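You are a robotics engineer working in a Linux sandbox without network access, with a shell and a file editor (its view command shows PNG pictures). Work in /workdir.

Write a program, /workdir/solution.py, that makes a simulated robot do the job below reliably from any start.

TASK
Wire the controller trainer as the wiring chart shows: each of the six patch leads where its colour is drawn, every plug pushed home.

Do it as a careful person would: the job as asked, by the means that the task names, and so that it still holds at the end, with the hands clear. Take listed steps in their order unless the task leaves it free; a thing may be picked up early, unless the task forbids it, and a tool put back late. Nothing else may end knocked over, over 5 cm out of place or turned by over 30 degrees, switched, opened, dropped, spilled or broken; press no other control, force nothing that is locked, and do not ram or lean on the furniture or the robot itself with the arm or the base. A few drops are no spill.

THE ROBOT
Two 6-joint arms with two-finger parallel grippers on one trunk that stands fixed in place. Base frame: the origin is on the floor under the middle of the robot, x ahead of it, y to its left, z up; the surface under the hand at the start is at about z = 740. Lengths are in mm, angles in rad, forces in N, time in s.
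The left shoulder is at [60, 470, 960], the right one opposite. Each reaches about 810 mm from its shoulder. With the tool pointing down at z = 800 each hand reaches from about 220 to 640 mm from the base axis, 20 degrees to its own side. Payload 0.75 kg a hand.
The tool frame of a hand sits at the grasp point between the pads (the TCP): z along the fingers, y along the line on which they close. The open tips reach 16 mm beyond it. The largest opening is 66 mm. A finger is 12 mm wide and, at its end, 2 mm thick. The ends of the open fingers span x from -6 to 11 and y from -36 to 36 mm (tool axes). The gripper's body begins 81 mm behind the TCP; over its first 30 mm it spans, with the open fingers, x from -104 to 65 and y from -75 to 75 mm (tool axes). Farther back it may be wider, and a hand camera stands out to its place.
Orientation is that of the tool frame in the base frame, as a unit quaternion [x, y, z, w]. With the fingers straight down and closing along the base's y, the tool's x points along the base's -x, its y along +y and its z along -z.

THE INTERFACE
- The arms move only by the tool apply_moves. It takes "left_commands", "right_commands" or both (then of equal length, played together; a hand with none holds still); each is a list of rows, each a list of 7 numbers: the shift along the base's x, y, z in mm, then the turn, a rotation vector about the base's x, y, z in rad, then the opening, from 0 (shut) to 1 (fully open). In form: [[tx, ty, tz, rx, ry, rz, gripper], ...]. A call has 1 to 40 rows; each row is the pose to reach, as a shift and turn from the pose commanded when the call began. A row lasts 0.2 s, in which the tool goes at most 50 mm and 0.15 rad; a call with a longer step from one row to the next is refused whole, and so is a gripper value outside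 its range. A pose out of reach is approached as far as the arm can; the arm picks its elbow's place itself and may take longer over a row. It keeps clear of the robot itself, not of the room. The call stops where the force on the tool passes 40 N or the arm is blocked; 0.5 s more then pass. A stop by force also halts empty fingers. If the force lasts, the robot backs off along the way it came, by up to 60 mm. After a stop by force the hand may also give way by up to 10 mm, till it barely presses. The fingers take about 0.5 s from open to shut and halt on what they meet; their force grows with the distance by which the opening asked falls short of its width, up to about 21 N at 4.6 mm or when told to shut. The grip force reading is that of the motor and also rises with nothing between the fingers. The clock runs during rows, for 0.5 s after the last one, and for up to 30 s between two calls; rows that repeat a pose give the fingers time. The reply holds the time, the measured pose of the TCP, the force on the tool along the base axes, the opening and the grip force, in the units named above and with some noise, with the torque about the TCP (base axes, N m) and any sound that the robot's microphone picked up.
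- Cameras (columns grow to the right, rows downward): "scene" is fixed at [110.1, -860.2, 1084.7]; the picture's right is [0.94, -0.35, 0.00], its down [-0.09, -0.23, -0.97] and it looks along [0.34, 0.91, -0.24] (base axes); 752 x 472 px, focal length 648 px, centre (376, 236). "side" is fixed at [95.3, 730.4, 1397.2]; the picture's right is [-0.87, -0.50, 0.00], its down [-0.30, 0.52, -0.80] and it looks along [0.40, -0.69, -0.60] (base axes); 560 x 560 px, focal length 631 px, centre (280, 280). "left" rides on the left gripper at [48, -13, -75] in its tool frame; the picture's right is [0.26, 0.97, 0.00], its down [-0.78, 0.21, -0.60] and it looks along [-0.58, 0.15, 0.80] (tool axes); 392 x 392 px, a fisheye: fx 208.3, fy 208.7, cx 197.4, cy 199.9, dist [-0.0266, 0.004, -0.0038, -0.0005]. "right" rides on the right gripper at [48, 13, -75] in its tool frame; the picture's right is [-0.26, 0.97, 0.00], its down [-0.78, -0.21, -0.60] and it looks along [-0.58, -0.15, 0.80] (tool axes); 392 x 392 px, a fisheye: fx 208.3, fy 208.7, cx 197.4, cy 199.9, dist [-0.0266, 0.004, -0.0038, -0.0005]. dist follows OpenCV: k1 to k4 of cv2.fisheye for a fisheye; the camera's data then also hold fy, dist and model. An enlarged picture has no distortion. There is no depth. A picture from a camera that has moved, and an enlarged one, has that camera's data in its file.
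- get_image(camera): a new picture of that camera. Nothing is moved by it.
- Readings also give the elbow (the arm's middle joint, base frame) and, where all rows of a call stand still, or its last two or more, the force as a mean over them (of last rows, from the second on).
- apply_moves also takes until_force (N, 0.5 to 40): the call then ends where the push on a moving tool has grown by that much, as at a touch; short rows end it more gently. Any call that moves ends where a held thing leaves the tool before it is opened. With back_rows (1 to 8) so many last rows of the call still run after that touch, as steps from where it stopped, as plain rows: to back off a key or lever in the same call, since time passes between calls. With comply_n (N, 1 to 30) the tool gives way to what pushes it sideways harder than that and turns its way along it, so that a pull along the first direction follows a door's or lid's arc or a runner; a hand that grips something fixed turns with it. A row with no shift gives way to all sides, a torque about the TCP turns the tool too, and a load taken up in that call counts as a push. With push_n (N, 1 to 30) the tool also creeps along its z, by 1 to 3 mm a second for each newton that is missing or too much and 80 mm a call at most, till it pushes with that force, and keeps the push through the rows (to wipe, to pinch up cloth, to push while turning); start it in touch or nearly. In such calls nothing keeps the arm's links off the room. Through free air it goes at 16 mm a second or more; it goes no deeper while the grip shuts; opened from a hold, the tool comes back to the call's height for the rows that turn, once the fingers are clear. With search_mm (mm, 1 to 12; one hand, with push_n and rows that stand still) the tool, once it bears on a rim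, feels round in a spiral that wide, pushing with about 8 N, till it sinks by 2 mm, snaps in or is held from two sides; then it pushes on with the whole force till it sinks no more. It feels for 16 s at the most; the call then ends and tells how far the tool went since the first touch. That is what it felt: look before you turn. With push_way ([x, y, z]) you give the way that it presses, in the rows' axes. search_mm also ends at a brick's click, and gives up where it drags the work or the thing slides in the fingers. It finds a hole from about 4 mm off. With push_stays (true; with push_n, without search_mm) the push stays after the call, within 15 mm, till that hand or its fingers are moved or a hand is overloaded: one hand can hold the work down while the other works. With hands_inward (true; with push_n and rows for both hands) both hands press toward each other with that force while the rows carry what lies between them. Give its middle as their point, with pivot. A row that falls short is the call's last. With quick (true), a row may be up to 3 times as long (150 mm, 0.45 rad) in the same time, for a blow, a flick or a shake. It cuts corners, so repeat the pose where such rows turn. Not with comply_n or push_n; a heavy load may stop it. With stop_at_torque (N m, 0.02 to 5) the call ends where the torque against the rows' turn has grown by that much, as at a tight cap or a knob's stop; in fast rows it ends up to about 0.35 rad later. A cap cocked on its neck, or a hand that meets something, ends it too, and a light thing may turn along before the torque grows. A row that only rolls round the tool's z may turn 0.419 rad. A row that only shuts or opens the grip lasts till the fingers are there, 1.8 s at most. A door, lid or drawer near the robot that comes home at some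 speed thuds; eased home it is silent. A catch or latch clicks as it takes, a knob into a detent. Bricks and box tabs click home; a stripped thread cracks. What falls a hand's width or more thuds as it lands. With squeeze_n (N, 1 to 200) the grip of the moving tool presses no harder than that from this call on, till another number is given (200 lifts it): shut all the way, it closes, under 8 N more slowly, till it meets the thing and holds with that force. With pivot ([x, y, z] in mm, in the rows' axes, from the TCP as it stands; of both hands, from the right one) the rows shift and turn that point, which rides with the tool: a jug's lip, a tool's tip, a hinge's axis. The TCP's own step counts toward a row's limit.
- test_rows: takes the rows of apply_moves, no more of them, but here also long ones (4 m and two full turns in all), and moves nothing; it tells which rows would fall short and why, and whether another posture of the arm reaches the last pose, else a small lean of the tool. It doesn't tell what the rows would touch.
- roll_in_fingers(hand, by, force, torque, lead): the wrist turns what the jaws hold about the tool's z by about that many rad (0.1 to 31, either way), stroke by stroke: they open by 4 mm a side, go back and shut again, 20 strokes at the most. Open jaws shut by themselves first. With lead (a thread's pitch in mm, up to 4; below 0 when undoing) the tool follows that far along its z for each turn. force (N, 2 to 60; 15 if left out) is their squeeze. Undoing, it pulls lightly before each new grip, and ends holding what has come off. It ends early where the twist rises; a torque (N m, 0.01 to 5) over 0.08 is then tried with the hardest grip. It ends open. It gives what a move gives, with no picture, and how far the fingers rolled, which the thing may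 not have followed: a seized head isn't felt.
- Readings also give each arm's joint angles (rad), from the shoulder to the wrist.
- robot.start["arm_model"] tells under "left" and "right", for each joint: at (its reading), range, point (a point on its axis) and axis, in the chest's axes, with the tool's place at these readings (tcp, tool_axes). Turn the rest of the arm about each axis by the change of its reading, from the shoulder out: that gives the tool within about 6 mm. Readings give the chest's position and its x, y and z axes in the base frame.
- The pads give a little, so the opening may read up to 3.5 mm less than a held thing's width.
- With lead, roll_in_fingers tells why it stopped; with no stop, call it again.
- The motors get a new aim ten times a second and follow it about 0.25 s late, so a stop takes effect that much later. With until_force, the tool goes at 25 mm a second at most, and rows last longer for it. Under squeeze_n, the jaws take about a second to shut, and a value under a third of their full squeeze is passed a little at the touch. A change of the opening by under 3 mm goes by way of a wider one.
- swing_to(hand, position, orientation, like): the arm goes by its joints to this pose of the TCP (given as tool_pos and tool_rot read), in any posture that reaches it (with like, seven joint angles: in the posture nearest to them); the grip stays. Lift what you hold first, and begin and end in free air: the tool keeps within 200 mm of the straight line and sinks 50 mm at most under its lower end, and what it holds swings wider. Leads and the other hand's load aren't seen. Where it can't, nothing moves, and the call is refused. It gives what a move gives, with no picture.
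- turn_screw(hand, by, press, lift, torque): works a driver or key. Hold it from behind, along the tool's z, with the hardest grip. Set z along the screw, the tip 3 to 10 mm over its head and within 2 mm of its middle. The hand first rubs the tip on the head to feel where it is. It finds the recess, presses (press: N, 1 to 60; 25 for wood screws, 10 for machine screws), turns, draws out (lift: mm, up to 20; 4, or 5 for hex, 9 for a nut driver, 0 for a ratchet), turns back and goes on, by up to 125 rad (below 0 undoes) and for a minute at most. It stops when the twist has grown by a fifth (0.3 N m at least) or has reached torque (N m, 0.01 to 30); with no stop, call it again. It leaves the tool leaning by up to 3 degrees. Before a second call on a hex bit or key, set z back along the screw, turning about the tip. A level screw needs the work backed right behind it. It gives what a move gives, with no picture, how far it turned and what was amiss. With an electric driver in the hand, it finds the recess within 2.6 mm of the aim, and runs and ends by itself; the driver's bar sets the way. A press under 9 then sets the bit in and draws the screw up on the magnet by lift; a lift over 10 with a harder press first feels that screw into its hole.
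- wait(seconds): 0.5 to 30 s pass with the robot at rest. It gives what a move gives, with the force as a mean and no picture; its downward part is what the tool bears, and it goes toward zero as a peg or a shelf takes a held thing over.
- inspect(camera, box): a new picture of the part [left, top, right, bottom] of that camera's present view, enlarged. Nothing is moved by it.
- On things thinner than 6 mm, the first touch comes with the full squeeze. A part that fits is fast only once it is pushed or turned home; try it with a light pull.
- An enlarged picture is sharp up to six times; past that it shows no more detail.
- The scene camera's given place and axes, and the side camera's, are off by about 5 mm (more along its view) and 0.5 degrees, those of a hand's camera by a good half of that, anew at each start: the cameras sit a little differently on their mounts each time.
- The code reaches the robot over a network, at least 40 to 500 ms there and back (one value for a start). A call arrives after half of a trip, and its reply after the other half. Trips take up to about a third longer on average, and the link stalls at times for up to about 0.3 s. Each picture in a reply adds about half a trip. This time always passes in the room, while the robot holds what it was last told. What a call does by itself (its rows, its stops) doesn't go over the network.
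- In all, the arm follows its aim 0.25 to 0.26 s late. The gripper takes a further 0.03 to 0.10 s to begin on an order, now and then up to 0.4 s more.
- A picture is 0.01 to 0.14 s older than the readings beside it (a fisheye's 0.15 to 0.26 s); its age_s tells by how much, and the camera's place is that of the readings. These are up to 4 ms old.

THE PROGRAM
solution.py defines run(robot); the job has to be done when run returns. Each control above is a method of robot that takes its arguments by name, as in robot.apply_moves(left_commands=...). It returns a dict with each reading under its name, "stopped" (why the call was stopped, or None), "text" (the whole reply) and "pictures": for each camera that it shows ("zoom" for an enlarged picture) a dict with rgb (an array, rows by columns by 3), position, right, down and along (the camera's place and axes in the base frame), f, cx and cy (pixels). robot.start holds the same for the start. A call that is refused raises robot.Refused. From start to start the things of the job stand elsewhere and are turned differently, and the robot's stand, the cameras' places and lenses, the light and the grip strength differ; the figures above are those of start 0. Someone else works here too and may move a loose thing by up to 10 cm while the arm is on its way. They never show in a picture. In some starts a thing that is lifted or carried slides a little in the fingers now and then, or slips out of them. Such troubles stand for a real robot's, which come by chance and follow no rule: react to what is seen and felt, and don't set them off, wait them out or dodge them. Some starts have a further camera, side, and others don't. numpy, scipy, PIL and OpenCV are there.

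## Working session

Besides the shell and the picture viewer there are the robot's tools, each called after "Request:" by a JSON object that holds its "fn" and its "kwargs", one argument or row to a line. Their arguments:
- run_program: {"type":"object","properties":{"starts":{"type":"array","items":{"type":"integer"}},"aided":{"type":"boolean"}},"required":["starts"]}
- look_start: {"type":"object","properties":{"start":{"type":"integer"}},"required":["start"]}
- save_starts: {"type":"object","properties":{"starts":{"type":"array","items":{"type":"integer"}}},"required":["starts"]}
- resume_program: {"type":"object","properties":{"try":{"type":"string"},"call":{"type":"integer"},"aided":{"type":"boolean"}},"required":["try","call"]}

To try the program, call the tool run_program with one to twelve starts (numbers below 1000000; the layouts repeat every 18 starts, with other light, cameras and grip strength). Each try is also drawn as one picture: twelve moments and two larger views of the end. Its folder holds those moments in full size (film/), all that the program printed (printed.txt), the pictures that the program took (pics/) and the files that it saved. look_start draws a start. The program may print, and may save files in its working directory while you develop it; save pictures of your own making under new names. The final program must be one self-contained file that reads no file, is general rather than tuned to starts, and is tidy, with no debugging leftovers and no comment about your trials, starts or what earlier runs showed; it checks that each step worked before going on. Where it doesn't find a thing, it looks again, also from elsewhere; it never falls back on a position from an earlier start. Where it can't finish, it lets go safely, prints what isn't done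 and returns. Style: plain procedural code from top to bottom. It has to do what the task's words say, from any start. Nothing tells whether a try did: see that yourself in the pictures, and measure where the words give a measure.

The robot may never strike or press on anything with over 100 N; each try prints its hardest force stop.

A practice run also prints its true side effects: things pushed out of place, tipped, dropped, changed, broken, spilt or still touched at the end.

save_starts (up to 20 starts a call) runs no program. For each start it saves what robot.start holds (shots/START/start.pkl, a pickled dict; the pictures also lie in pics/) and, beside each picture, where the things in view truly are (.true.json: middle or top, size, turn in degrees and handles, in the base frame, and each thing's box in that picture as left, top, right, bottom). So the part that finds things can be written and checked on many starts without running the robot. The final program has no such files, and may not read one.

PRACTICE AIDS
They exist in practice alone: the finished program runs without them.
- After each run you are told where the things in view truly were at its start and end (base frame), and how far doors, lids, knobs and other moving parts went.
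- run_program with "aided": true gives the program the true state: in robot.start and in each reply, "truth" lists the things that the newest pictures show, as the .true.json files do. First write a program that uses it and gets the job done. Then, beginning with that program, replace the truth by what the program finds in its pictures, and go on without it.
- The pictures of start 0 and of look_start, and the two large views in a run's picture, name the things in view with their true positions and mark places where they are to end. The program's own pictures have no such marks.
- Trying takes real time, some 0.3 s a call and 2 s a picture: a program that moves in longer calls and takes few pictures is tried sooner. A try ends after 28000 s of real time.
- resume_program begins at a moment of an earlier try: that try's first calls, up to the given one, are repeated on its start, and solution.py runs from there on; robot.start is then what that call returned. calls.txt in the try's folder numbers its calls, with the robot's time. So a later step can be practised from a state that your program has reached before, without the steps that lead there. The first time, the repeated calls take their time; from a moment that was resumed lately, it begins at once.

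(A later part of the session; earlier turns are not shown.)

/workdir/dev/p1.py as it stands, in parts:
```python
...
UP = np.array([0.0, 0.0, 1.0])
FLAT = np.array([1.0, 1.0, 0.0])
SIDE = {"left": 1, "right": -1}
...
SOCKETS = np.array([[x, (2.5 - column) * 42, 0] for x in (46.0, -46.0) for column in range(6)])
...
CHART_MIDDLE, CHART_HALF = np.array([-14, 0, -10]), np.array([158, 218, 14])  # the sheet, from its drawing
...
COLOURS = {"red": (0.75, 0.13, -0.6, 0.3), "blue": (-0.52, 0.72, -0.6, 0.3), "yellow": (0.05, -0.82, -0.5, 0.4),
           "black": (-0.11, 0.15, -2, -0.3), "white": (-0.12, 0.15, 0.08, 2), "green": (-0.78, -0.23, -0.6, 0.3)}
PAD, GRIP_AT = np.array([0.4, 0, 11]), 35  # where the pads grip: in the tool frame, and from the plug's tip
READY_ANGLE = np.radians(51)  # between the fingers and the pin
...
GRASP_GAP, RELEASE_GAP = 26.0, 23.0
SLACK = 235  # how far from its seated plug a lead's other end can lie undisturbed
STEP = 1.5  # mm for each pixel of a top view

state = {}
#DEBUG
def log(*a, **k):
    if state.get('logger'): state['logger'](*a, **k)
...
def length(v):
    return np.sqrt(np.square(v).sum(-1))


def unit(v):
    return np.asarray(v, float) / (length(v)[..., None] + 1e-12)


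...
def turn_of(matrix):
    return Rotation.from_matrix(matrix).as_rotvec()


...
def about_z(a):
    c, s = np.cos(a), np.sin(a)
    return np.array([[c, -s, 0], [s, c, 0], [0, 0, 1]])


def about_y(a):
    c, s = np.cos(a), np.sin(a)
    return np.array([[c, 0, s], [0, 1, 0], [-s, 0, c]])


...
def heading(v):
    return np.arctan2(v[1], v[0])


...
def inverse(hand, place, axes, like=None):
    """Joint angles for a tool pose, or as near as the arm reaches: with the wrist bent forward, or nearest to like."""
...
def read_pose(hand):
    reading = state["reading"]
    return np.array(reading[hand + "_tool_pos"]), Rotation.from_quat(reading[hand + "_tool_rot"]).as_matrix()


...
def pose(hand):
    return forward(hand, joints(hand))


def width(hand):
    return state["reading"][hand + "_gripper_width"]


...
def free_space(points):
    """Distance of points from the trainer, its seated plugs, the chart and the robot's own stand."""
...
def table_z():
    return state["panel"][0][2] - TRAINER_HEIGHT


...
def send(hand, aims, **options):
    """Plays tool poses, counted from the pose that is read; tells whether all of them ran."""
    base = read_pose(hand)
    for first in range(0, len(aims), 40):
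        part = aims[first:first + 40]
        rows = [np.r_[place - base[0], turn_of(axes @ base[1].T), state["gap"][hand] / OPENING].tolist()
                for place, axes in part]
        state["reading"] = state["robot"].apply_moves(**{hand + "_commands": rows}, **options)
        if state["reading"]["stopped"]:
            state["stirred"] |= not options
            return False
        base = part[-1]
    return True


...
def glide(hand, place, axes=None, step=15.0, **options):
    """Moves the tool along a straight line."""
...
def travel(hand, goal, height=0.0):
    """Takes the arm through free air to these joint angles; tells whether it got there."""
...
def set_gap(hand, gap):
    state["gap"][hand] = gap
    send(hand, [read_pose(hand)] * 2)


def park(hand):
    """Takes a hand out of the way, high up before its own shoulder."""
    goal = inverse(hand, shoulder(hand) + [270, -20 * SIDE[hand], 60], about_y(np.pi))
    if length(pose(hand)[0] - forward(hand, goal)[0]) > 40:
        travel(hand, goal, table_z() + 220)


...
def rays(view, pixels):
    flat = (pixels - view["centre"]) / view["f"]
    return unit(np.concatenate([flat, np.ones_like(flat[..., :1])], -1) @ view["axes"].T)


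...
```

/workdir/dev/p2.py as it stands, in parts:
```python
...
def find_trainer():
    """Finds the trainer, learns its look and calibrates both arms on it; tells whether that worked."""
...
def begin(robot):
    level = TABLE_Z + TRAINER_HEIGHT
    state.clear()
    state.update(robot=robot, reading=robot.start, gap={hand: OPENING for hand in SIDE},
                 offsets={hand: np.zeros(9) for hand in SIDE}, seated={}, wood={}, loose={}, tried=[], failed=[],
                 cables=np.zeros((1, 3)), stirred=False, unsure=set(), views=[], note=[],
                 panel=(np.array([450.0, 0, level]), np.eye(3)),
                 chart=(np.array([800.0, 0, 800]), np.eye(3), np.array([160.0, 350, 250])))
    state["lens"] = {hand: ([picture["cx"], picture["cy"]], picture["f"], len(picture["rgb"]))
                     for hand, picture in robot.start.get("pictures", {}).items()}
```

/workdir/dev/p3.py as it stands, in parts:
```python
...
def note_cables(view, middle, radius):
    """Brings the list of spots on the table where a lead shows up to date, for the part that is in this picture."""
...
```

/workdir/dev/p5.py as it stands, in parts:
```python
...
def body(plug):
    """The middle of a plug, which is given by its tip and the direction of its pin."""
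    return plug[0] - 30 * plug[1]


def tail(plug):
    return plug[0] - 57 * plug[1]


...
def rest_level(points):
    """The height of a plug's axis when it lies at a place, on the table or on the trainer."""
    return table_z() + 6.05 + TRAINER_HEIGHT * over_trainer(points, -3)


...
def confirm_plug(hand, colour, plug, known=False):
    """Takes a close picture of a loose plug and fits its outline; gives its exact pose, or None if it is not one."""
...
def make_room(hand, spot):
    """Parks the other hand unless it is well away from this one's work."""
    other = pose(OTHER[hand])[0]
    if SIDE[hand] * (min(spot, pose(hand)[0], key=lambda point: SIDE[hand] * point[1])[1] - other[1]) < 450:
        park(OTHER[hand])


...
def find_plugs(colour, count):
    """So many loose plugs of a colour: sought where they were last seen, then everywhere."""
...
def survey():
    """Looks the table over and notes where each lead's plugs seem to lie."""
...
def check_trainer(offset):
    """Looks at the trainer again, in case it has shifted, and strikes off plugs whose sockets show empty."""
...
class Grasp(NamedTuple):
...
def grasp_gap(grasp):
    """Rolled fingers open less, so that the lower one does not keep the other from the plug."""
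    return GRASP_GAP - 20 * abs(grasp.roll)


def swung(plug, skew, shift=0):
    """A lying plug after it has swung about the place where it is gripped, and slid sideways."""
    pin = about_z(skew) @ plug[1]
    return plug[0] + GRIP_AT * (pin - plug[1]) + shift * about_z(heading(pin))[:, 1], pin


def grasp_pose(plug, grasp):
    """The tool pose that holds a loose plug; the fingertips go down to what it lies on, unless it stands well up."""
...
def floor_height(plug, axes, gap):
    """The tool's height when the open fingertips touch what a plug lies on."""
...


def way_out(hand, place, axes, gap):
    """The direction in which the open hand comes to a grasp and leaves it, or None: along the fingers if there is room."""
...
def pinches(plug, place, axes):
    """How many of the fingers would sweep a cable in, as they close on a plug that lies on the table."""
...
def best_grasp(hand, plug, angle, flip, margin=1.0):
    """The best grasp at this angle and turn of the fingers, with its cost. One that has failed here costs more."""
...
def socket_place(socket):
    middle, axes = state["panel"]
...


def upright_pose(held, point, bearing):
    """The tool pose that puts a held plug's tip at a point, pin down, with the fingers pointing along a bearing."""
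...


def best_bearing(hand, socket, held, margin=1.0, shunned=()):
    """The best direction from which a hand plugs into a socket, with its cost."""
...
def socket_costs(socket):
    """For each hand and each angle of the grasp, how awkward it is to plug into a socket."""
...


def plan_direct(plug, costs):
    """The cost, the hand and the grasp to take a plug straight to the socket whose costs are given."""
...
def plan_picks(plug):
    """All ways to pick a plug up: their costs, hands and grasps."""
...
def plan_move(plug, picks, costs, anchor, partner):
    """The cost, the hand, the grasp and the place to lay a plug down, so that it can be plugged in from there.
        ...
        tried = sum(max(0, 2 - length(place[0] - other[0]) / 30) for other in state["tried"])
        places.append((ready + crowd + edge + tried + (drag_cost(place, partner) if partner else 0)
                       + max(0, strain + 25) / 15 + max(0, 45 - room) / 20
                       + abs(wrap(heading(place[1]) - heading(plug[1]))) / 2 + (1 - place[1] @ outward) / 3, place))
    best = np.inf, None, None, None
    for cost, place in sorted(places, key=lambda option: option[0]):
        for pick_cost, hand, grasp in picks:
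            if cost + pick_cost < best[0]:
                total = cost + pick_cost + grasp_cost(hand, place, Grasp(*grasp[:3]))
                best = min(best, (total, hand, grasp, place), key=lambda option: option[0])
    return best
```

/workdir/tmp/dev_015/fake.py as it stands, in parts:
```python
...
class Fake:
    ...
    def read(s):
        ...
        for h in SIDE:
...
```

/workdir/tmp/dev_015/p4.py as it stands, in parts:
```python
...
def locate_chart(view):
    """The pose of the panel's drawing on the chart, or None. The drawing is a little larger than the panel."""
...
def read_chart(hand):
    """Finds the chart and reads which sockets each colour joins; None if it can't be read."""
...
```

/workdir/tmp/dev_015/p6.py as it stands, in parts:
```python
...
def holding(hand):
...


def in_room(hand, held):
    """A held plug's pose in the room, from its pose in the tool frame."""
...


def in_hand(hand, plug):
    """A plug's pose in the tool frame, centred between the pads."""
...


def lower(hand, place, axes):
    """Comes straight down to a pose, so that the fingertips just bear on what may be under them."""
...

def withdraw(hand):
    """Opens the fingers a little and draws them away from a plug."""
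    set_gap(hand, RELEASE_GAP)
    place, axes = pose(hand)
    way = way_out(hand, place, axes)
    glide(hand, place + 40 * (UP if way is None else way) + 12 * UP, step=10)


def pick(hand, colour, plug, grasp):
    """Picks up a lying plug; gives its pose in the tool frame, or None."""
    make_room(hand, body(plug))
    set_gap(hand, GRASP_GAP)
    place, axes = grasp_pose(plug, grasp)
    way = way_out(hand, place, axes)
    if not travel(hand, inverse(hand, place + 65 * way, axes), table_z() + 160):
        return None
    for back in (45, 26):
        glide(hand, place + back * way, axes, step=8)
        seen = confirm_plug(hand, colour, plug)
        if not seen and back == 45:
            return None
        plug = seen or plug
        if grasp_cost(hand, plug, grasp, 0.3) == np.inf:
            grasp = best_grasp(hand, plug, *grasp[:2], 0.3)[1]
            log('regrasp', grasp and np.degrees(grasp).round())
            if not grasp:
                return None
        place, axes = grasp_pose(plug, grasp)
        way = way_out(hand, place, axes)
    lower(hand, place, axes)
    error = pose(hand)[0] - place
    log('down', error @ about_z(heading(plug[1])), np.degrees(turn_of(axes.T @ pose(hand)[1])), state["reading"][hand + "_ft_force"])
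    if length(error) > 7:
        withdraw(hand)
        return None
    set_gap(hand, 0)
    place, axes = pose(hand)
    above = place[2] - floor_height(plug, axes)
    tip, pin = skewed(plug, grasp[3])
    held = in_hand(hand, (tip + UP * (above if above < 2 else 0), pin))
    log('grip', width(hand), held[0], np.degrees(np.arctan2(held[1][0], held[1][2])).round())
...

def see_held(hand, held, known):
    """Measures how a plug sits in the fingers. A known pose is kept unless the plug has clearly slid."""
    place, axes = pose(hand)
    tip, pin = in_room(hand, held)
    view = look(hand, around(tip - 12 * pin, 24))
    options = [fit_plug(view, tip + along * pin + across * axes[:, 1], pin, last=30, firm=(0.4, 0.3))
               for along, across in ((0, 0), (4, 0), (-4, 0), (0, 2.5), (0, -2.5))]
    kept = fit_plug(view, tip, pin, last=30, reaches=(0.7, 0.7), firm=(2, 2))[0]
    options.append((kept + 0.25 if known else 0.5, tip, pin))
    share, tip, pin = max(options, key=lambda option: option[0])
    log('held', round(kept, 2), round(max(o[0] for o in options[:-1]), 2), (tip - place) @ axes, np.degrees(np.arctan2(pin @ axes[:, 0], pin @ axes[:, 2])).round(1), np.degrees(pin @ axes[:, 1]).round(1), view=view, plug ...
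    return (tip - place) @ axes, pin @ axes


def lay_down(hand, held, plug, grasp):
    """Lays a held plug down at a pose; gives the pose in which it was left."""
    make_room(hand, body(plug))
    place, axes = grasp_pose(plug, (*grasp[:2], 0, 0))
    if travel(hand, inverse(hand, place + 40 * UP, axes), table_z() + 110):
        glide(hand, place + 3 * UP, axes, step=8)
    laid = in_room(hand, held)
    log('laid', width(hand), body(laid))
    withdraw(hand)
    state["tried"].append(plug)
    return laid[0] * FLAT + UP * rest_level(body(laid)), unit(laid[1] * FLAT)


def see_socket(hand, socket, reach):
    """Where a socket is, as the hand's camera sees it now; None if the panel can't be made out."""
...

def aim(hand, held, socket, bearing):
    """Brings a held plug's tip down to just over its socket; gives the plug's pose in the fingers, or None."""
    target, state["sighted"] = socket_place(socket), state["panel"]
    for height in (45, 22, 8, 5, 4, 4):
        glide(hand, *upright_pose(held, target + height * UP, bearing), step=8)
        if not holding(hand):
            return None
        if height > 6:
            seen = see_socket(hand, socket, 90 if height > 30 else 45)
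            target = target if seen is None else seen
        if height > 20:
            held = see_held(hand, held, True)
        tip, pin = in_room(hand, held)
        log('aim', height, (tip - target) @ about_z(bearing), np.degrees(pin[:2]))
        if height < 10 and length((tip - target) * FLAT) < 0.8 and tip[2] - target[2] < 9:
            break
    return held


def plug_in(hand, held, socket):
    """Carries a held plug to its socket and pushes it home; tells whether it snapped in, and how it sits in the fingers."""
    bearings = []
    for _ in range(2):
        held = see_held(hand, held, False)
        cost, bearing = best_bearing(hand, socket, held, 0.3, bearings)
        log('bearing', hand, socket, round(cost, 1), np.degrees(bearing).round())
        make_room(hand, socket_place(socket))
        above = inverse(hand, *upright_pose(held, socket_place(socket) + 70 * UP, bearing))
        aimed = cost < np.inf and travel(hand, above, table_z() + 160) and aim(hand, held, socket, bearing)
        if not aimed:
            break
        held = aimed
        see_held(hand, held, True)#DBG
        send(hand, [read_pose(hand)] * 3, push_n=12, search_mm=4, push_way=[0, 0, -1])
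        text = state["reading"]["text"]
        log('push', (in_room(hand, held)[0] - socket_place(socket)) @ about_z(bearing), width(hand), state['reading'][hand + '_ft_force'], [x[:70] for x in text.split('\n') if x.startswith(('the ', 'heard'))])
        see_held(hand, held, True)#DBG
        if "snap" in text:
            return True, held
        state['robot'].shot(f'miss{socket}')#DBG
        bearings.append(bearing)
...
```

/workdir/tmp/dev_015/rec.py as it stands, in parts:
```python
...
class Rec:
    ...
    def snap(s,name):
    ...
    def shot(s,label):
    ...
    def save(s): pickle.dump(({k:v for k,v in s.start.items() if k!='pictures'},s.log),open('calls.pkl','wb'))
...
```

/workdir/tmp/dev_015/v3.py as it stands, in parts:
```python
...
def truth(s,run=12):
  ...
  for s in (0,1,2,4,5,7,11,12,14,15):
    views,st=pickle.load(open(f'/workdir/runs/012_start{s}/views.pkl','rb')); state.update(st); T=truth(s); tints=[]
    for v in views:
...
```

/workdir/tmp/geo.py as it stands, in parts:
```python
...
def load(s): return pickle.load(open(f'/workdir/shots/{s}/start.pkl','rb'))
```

```bash
cd /workdir/dev; python - <<'E'
s=open('p5.py').read()
s=s.replace("Grasp(*grasp[:3])","Grasp(*grasp[:2])")
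open('p5.py','w').write(s)
s=open('p1.py').read()
s=s.replace('''        if state["reading"]["stopped"]:
            state["stirred"]''','''        state["snapped"] |= "snap" in state["reading"].get("heard", "")
        if state["reading"]["stopped"]:
            state["stirred"]''')
s=s.replace("STEP = 1.5  # mm for each pixel of a top view\n","STEP = 1.5  # mm for each pixel of a top view\nTIME_LIMIT = 2000\n")
open('p1.py','w').write(s)
s=open('p2.py').read()
s=s.replace("stirred=False, unsure","stirred=False, snapped=False, unsure")
open('p2.py','w').write(s)

s=open('p6.py').read()
old=s[s.index('def withdraw'):s.index('def see_held')]
new='''def withdraw(hand):
    """Opens the fingers a little and draws them away from a plug."""
    set_gap(hand, max(state["gap"][hand], RELEASE_GAP, min(width(hand) + 10, 35) if not state["gap"][hand] else 0))
    place, axes = pose(hand)
    way = way_out(hand, place, axes, state["gap"][hand])
    glide(hand, place + 40 * (UP if way is None else way) + 12 * UP, step=10)


def pick(hand, plug, grasp):
    """Picks up a loose plug; gives its pose in the tool frame, or None."""
    state["failed"].append((hand, grasp, body(plug)))
    make_room(hand, body(plug))
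    place, axes = grasp_pose(plug, grasp)
    way = way_out(hand, place, axes, grasp_gap(grasp))
    set_gap(hand, grasp_gap(grasp))
    if not travel(hand, inverse(hand, place + 65 * way, axes), table_z() + 160):
        return None
    for back in (45, 26):
        glide(hand, place + back * way, axes, step=8)
        plug = confirm_plug(hand, state["colour"], plug, True) or plug
        grasp = best_grasp(hand, plug, *grasp[:2], 0.2)[1]
        if not grasp:
            log('regrasp None')
            return None
        place, axes = grasp_pose(plug, grasp)
        way = way_out(hand, place, axes, grasp_gap(grasp))
    if grasp_gap(grasp) != state["gap"][hand]:
        set_gap(hand, grasp_gap(grasp))
    lower(hand, place, axes)
    error = pose(hand)[0] - place
    log('down', error @ about_z(heading(plug[1])), np.degrees(turn_of(axes.T @ pose(hand)[1])), state["reading"][hand + "_ft_force"], 'grasp', np.degrees(grasp[:4]).round(), grasp.shift, 'pinch', pinches(plug, place, axes))
    if length(error) < 7:
        set_gap(hand, 0)
        place, axes = pose(hand)
        above = place[2] - floor_height(plug, axes, grasp_gap(grasp))
        tip, pin = swung(plug, grasp.skew, grasp.shift)
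        held = in_hand(hand, (tip + UP * (above if above < 2 and not grasp.roll else 0), pin))
        log('grip', width(hand), held[0], np.degrees(np.arctan2(held[1][0], held[1][2])).round())
        if holding(hand):
            glide(hand, place + 55 * UP)
        if holding(hand):
            state["failed"].pop()
            return held
    log('lost', width(hand))
    state["stirred"] = True
    withdraw(hand)
    return None


'''
s=s.replace(old,new)
s=s.replace("place, axes = grasp_pose(plug, (*grasp[:2], 0, 0))","place, axes = grasp_pose(plug, Grasp(*grasp[:2]))")
s=s[:s.index('def aim(')]+'''def aim(hand, held, socket, bearing):
    """Brings a held plug's tip down to just over its socket; gives the plug's pose in the fingers, or None."""
    target, sightings = socket_place(socket), 0
    for height in (45, 22, 8, 5, 4, 4):
        glide(hand, *upright_pose(held, target + height * UP, bearing), step=8)
        seen = see_socket(hand, socket, 90 if height > 30 else 45) if height > 6 else None
        if seen is not None:
            target, sightings = seen, sightings + 1
        if not holding(hand) or height < 30 and not sightings:
            return None
        if height > 20:
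            held = see_held(hand, held, True)
        tip, pin = in_room(hand, held)
        log('aim', height, (tip - target) @ about_z(bearing), np.degrees(pin[:2]))
        if height < 10 and length((tip - target) * FLAT) < 0.8 and tip[2] - target[2] < 9:
            break
    state["stirred"] |= length((target - socket_place(socket)) * FLAT) > 4
    return held if length((tip - target) * FLAT) < 3 else None


def push(hand, force, **search):
    """Pushes a held plug down; tells whether it has been heard to snap in."""
    send(hand, [read_pose(hand)] * 3, push_n=force, push_way=[0, 0, -1], **search)
    log('push', force, (in_room(hand, state['held'])[0] - state['target']), width(hand), state['reading'][hand + '_ft_force'], [x[:70] for x in state["reading"]["text"].split('\\n') if x.startswith(('the ', 'heard'))])
    return state["snapped"]


def push_home(hand, held, socket):
    """Feels a plug into its socket and pushes it home; tells whether it is in."""
    def sunk(plug):
        return in_room(hand, plug)[0][2] < socket_place(socket)[2] - 7

    state["snapped"] = False
    state['held'], state['target'] = held, socket_place(socket)#DBG
    if push(hand, 18, search_mm=4) or sunk(held) and push(hand, 24):
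        return True
    state["stirred"] = True
    state['robot'].shot(f'miss{socket}')#DBG
    if not sunk(see_held(hand, held, True)):
        return False
    set_gap(hand, RELEASE_GAP)
    set_gap(hand, 0)
    if holding(hand) and not push(hand, 24):
        state["unsure"].add(socket)
    return holding(hand)


def plug_in(hand, held, socket):
    """Carries a held plug to its socket and pushes it home; tells whether it is in, and how it sits in the fingers."""
    bearings, state["sighted"] = [], state["panel"]
    while holding(hand) and len(bearings) < 2:
        held = see_held(hand, held, False)
        cost, bearing = best_bearing(hand, socket, held, 0.3, bearings)
        log('bearing', hand, socket, round(cost, 1), np.degrees(bearing).round())
        make_room(hand, socket_place(socket))
        above = inverse(hand, *upright_pose(held, socket_place(socket) + 70 * UP, bearing))
        if cost == np.inf or not travel(hand, above, table_z() + 160):
            break
        aimed = aim(hand, held, socket, bearing)
        if aimed and push_home(hand, aimed, socket):
            return True, aimed
        state["stirred"] = True
        bearings.append(bearing)
        glide(hand, pose(hand)[0] + 55 * UP, step=8)
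    return False, held


# ---------------------------------------------------------------- the job

def carry(plug, partner, hand, grasp, place, held=None):
    """Takes a plug, which may be held already, to another place on the table."""
    log('move', hand, grasp and np.degrees(grasp[:4]).round(), place and body(place), place and np.degrees(heading(place[1])).round())
    held = hand and (held or pick(hand, plug, grasp))
    if held:
        state["loose"][state["colour"]] = [lay_down(hand, held, place, grasp)] + ([partner] if partner else [])


def advance(colour, sockets):
    """Takes one step with a lead: plugs one end in, or lays it where it is easier to take."""
    empty = [socket for socket in sockets if socket not in state["seated"]]
    plugs = find_plugs(colour, len(empty))
    if not plugs:
        log('none found')
        state["stirred"] = True
        return
    socket, costs = empty[0], socket_costs(empty[0])
    anchor = socket_place(min(sockets, key=lambda socket: socket in empty))
    options = []
    for plug, partner in zip(plugs, plugs[::-1] if len(plugs) > 1 else [None]):
        strain = length((tail(partner) - anchor) * FLAT) - SLACK if partner else 0
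        cramp = max(0, 40 - free_space(body(partner)[None])[0]) / 12 if partner else 0
        cost, hand, grasp = plan_direct(plug, costs)
        rank = min(cost, 20) + cramp + (10 + strain / 50 if strain > 0 else strain / 100)
        options.append((rank, cost, strain, hand, grasp, plug, partner))
    _, cost, strain, hand, grasp, plug, partner = min(options, key=lambda option: option[0])
    log('plan', colour, socket, {h: round(float(costs[h, READY_ANGLE]), 1) for h in SIDE}, round(cost, 1), round(strain), hand, grasp and np.degrees(grasp[:4]).round())
    if strain > 0 and len(state["tried"]) < 4:
        move = plan_move(partner, plan_picks(partner), socket_costs(empty[1]), anchor, plug)[1:]
        if move[0]:
            return carry(partner, plug, *move)
    if cost > min(costs.values()) + 3 + len(state["tried"]):
        move = plan_move(plug, plan_picks(plug), costs, anchor, partner)[1:]
        if move[0] or not hand:
            return carry(plug, partner, *move)
    held = hand and pick(hand, plug, grasp)
    if not held:
        return
    home, held = plug_in(hand, held, socket)
    if home:
        state["seated"][socket] = colour
        state["loose"][colour] = [partner] if partner else []
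    elif holding(hand):
        grasp = Grasp(np.arctan2(held[1][0], held[1][2]), np.pi)
        move = plan_move(plug, [(0, hand, grasp)], costs, anchor, partner)[1:]
        return carry(plug, partner, hand, grasp, move[2] or plug, held)
    withdraw(hand)


def wire(colour, sockets):
    """Works at one lead till both its plugs are in. One that must come round the trainer goes into the near row first."""
    middle, axes = state["panel"]
    side = sum((body(plug) - middle) @ axes[:, 1] for plug in state["loose"][colour])
    sockets = sockets[::-1] if side * SOCKETS[sockets[0], 1] < 0 else sockets
    state.update(colour=colour, tried=[], failed=[])
    for k in range(10):
        if state["stirred"]:
            check_trainer(20 * unit([0, side, 0]))
        if all(socket in state["seated"] for socket in sockets) or state["reading"]["time_s"] > TIME_LIMIT:
            break
        advance(colour, sockets)
        state['robot'].shot(f'{colour}{k}'); state['robot'].wait(seconds=0.5); state['robot'].snap(f'{colour} {k} {len(state["seated"])}')#DBG
    state["stirred"] = True


def wire_trainer():
    """Does the whole job; tells what is left undone."""
    if not (find_trainer() or find_trainer()):
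        return ["the trainer was not found"]
    log('trainer', state['panel'][0], state.get('rms'))
    wiring = read_chart(min(SIDE, key=lambda hand: length(pose(hand)[0] - state["panel"][0])))
    if not wiring:
        return ["the wiring chart could not be read"]
    state['note'].clear()
    survey()
    state['wiring'] = wiring; state['robot'].wait(seconds=0.5); state['robot'].snap('surveyed')#DBG
    for _ in range(3):
        for colour in sorted(wiring, key=lambda colour: (abs(SOCKETS[wiring[colour][0], 1]), wiring[colour][0])):
            if any(socket not in state["seated"] for socket in wiring[colour]):
                wire(colour, wiring[colour])
        seen = [check_trainer(np.array([0, 70 * side, 0])) for side in (1, -1)]
        if len(state["seated"]) == len(SOCKETS) or state["reading"]["time_s"] > TIME_LIMIT:
            break
    return ([f"no {colour} plug is in socket {socket + 1}" for colour in wiring for socket in wiring[colour]
             if socket not in state["seated"]]
            + [f"the plug in socket {socket + 1} was not heard to snap home" for socket in state["unsure"]]
            + ["the finished wiring could not be checked by eye"] * (not any(seen)))


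def let_go(hand):
    """Puts down what a hand may still hold, and parks it."""
    if not state["gap"][hand]:
        place = pose(hand)[0]
        glide(hand, place * FLAT + UP * (rest_level(place) + 25), until_force=15)
        withdraw(hand)
    park(hand)


def run(robot):
    begin(robot)
    state['logger'] = robot.logger#DBG
    try:
        undone = wire_trainer()
    except robot.Refused as refusal:
        undone = [f"{len(SOCKETS) - len(state['seated'])} plugs, as the robot refused a move: {refusal}"]
    for hand in SIDE:
        let_go(hand)
    print("Not done: " + "; ".join(undone) if undone else "All six leads are plugged in as the chart shows.")
'''
open('p6.py','w').write(s)
E
cat > ../solution.py <<'E'
import sys, pickle, os, time, glob, traceback; sys.path.insert(0,'/workdir/dev')
import p6
from rec import Rec, restore
def run(robot):
    robot=Rec(robot)
    try: p6.run(robot); robot.shot('end')
    except Exception: p6.log(traceback.format_exc()); print(traceback.format_exc()[-300:])
    finally: print(len(p6.state['seated']),round(robot.t),round(time.process_time())); robot.save()
E
cat > v12.py <<'E'
import p6,sys,glob
from p6 import *
from v3 import truth
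import pickle,time
np.set_printoptions(precision=0,suppress=True,linewidth=170)
W={'red': [0, 6], 'blue': [1, 9], 'yellow': [2, 8], 'black': [3, 7], 'white': [4, 11], 'green': [5, 10]}
out=[]
p6.find_plugs=lambda c,n: state['loose'][c]
def pick(h,p,g): out.append(f'{h[0]}{np.degrees(g[0]):.0f}'+('' if g[1] else 'F')+(f'r{g.roll}' if g.roll else '')+(f'k{g.skew}' if g.skew else '')+(f's{g.shift}' if g.shift else '')+'P'*pinches(p,*grasp_pose(p,g))); pin=about_y(g[0])[:,2]; return PAD+35*pin,pin
def lay(h,held,p,g):
    out[-1]+=f'>{((body(p)-state["panel"][0])@state["panel"][1])[:2].round().astype(int).tolist()}@{np.degrees(heading(p[1])):.0f}'.replace(' ',''); state['tried'].append(p); return p
def plug(h,held,s):
    c,b=best_bearing(h,s,held); out[-1]+=f'={s}({c:.1f}@{np.degrees(b):.0f})'; return True,held
p6.pick=pick; p6.lay_down=lay; p6.plug_in=plug; p6.withdraw=lambda h:None; p6.check_trainer=lambda o:True
class R:
    def __getattr__(s,n): return lambda *a,**k:None
for s in map(int,sys.argv[1:]):
    views,st=pickle.load(open(f'/workdir/runs/012_start{s}/views.pkl','rb')); state.update(st); state.update(note=[],seated={},cables=np.zeros((1,3)),stirred=False,robot=R(),reading={'time_s':0},wood={})
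    m,a=locate_chart(views[5]); state['chart']=(m+a@CHART_MIDDLE,a,CHART_HALF); state['loose']={}
    for v in views:
        if v['axes'][2,2]<-.6:
            d=rays(v,np.array([196.,196])); note_cables(v,v['place']+d*(744-v['place'][2])/d[2],190)
    for t in truth(s):
        pin=about_z(np.radians(t['yaw']+90))[:,0]; state['loose'].setdefault(t['name'].split()[0],[]).append((np.array(t['centre'])+28.5*pin,pin))
    state['loose']['white']=[(p[0]+[20,-100,0],p[1]) for p in state['loose']['red']]
    t=time.time(); print('start',s,st['panel'][0],round(np.degrees(heading(st['panel'][1][:,0]))),len(state['cables']))
    for c in ('yellow','black','blue','white','red','green'):
        out.clear(); wire(c,W[c]); state['cables']=state['cables'][state['cables'][:,2]!=list(COLOURS).index(c)]
        print('  ',c,' '.join(out),'' if all(x in state['seated'] for x in W[c]) else 'FAIL')
    print('  ',round(time.time()-t),'s')
E
(python v12.py 0 1 2 4 5 7 > ../tmp/o1.txt 2>&1 & python v12.py 8 11 12 14 15 > ../tmp/o2.txt 2>&1; wait); cat ../tmp/o1.txt ../tmp/o2.txt
```

```text
start 0 [479.  16. 790.] 5 10775
   yellow l51=2(0.3@-73) l56k-0.17=8(0.3@-101) 
   black r51=3(0.5@73) r90>[-150,-120]@-80 l56=7(0.2@-110) 
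   blue l90F>[-50,210]@0 l51=1(0.2@-83) l51=9(0.9@9) 
   white r90Fr-0.3>[-90,-185]@0 r51r0.3=4(0.3@73) r51=11(0.2@110) 
   red r90F>[-150,-120]@-40 r65>[-170,-80]@-80 r51k0.17=6(2.6@18) l56=0(0.3@-92) 
   green l90Fr-0.15>[-150,120]@40 l51=10(1.9@5) r56k0.33=5(0.5@83) 
   9 s
start 1 [413.  18. 787.] 1 8314
   yellow l51=2(0.2@-96) l51=8(0.2@14) 
   black r56=3(0.3@87) r56k0.33=7(1.4@0) 
   blue l90F>[-10,210]@-20 l51=1(0.2@-105) l51=9(0.4@5) 
   white r90Fr0.3>[70,-235]@20 r51r-0.3=4(0.2@96) r51k-0.17=11(0.2@133) 
   red r130F>[-150,-120]@-80 r51=6(2.7@14) l56k-0.17=0(0.2@-105) 
   green l130F>[-150,120]@80 l51=10(1.2@0) r51k0.17=5(0.2@105) 
   8 s
start 2 [475. -21. 791.] 1 9846
   yellow l51=2(0.4@-18) l51=8(0.2@-5) 
   black r51=3(0.3@73) r56=7(1.0@0) 
   blue l51=1(0.4@-78) l51=9(1.2@5) 
   white r90Fr0.3>[30,-260]@0 r51=4(0.2@83) r51=11(0.2@119) 
   red r90F>[-150,-120]@-40 r90>[-170,-80]@-80 r51=6(1.9@5) l56=0(0.3@-87) 
   green l65>[-130,160]@40 l51=10(2.4@-5) r51k0.17=5(0.2@92) 
   7 s
start 4 [392.  76. 791.] 4 8478
   yellow l51=2(0.2@28) l51=8(0.2@37) 
   black r51=3(0.4@83) r115F>[-50,-210]@-20 l56k-0.33=7(0.2@-133) 
   blue l51k-0.17=1(0.2@-124) l51k-0.33=9(0.2@23) 
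   white r90Fr0.3>[30,-260]@0 r51=4(0.3@87) r51=11(0.2@128) 
   red r115F>[-130,-160]@-80 r130F>[-130,-160]@-80 r130F>[-130,-160]@-80 r130F>[-130,-120]@-80 r51=6(3.6@37) l62=0(0.2@-115) 
   green l130F>[-130,160]@80 l51k-0.33=10(0.7@5) l130Fk-0.17>[-130,-240]@100 r51=5(0.2@101) 
   13 s
start 5 [ 472. -133.  791.] -11 11429
   yellow r51=2(0.2@92) l51k-0.33=8(0.7@-32) 
   black r46=3(0.2@101) r51k-0.17=7(0.3@-14) 
   blue l65r-0.3>[-130,160]@20 l51r-0.3=1(1.7@-69) r51=9(0.3@96) 
   white r90F>[-50,-210]@0 r51=4(0.2@105) r51=11(0.2@124) 
   red r50>[-150,-80]@-60 r51k-0.17=6(0.7@-14) l51=0(1.4@-69) 
   green l90>[-150,120]@20 l50>[-150,-80]@-60 r51=10(1.0@-9) r51k0.33=5(0.2@110) 
   9 s
start 7 [470.  67. 790.] 7 10443
   yellow l51=2(0.2@9) l51=8(0.2@23) 
   black r51=3(0.7@69) r62=7(2.3@18) 
   blue l90F>[-10,235]@0 l51k0.17=1(0.2@-96) l51=9(0.4@9) 
   white r90F>[-10,-260]@-20 r51=4(0.5@73) r51=11(0.2@105) 
   red r65>[-130,-80]@-20 r51=6(3.8@41) l51k-0.33=0(0.2@-101) 
   green l65>[-150,120]@60 l51=10(1.4@5) r51=5(0.7@73) 
   8 s
start 8 [456. -41. 793.] 2 12144
   yellow l51r-0.3=2(0.4@-18) FAIL
   black r90Fr0.3>[70,-210]@60 r51r0.3=3(0.2@87) r51=7(0.2@9) 
   blue l90Fr-0.3>[-10,260]@20 l51r-0.3k-0.17=1(0.3@-83) l51=9(0.4@-23) 
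   white r90Fr-0.3>[-10,-235]@60 r51=4(0.2@92) r51=11(0.2@128) 
   red r90F>[-150,-120]@-40 r90>[-150,-80]@-40 r51k0.17=6(1.1@0) l56k-0.33=0(0.3@-87) 
   green l90Fr-0.3>[-170,120]@80 l50r-0.3>[-150,-120]@-60 r62=10(0.6@0) r51=5(0.2@101) 
   25 s
start 11 [502. -94. 790.] -1 9492
   yellow l51=2(1.0@-41) l51=8(0.6@-28) 
   black r51=3(0.2@78) r51=7(0.4@-5) 
   blue l90Fr-0.3>[-90,185]@20 l51k0.17=1(1.2@-64) r51=9(0.2@105) 
   white r65r0.3>[70,-210]@60 r51=4(0.2@87) r51=11(0.2@119) 
   red r65>[-170,-80]@-60 r51=6(0.9@-5) l51=0(0.9@-69) 
   green l65k-0.17>[-130,160]@20 l65>[-150,0]@-40 r51=10(0.9@0) r51=5(0.2@92) 
   8 s
start 12 [ 487. -138.  791.] -3 8490
   yellow r51r-0.3=2(0.2@87) l115Fr-0.15k0.17>[-150,80]@80 r62=8(0.3@-18) 
   black r51k-0.17=3(0.2@92) r51k0.17=7(0.2@-18) 
   blue l65>[-90,235]@20 l51=1(1.5@-60) r51k0.17=9(0.2@101) 
   white r90F>[-50,-210]@0 r51k0.17=4(0.2@96) r51=11(0.1@133) 
   red r90F>[-170,-40]@-60 r51k-0.33=6(0.4@-5) l51=0(1.1@-69) 
   green l65r-0.3k-0.17>[-130,80]@-40 l50k-0.33>[-150,-40]@-60 r56=10(0.8@-5) r51=5(0.2@101) 
   10 s
start 14 [437. -91. 790.] 1 9261
   yellow l56=2(0.7@-28) l51r-0.15k-0.17=8(0.3@-28) 
   black r51r0.3=3(0.2@101) r51=7(0.3@-9) 
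   blue l90F>[-90,235]@60 l51=1(0.5@-78) r51r-0.15=9(0.2@105) 
   white r90F>[-10,-210]@20 r51=4(0.2@105) r51k-0.17=11(0.2@133) 
   red r90F>[-150,-80]@80 r50>[-150,-80]@80 r90Fr-0.15>[-170,-80]@-80 r51k0.17=6(0.6@-5) l56k-0.17=0(0.3@-83) 
   green l90F>[-170,120]@80 l51=10(3.6@-32) r51k0.17=5(0.2@110) 
   11 s
start 15 [410.  19. 791.] -8 8750
   yellow l65r-0.3k-0.17>[70,235]@0 l51=2(0.2@-96) l62r-0.3k-0.33=8(0.3@9) 
   black r56=3(0.3@92) r90Fr0.15>[30,-210]@20 r51=7(2.3@0) 
   blue l90F>[70,260]@0 l51=1(0.2@-101) l51=9(0.2@5) 
   white r90Fr0.3>[30,-210]@20 r51=4(0.2@101) r51=11(0.2@128) 
   red r115F>[-130,-160]@-80 r130F>[-130,-120]@-80 r51=6(3.4@23) l62=0(0.3@-101) 
   green l130F>[-150,120]@80 l51=10(0.9@-9) r56=5(0.2@110) 
   12 s
```

```bash
cd /workdir; ls; ls dev; wc -l dev/p*.py; cat solution.py
```

```text
dev
pics
runs
shots
solution.py
start0
tmp
__pycache__
aims.py
brief.py
cal.pkl
cal.py
cal2.py
calls.py
cases.py
dbg.py
fake.py
fr.py
log.py
m1.py
m10.py
m2.py
m3.py
m4.py
m5.py
m6.py
m7.py
m8.py
m9.py
mont.py
p1.py
p2.py
p3.py
p4.py
p5.py
p5_old.py
p6.py
p6_old.py
pushes.py
pushes2.py
rec.py
resume.txt
v1.py
v10.py
v11.py
v12.py
v2.py
v3.py
v4.py
v5.py
v6.py
v7.py
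v8.py
v9.py
  386 dev/p1.py
  210 dev/p2.py
  146 dev/p3.py
   56 dev/p4.py
  353 dev/p5.py
  226 dev/p5_old.py
  299 dev/p6.py
  182 dev/p6_old.py
   10 dev/pushes.py
   12 dev/pushes2.py
 1880 total
import sys, pickle, os, time, glob, traceback; sys.path.insert(0,'/workdir/dev')
import p6
from rec import Rec, restore
def run(robot):
    robot=Rec(robot)
    try: p6.run(robot); robot.shot('end')
    except Exception: p6.log(traceback.format_exc()); print(traceback.format_exc()[-300:])
    finally: print(len(p6.state['seated']),round(robot.t),round(time.process_time())); robot.save()
```

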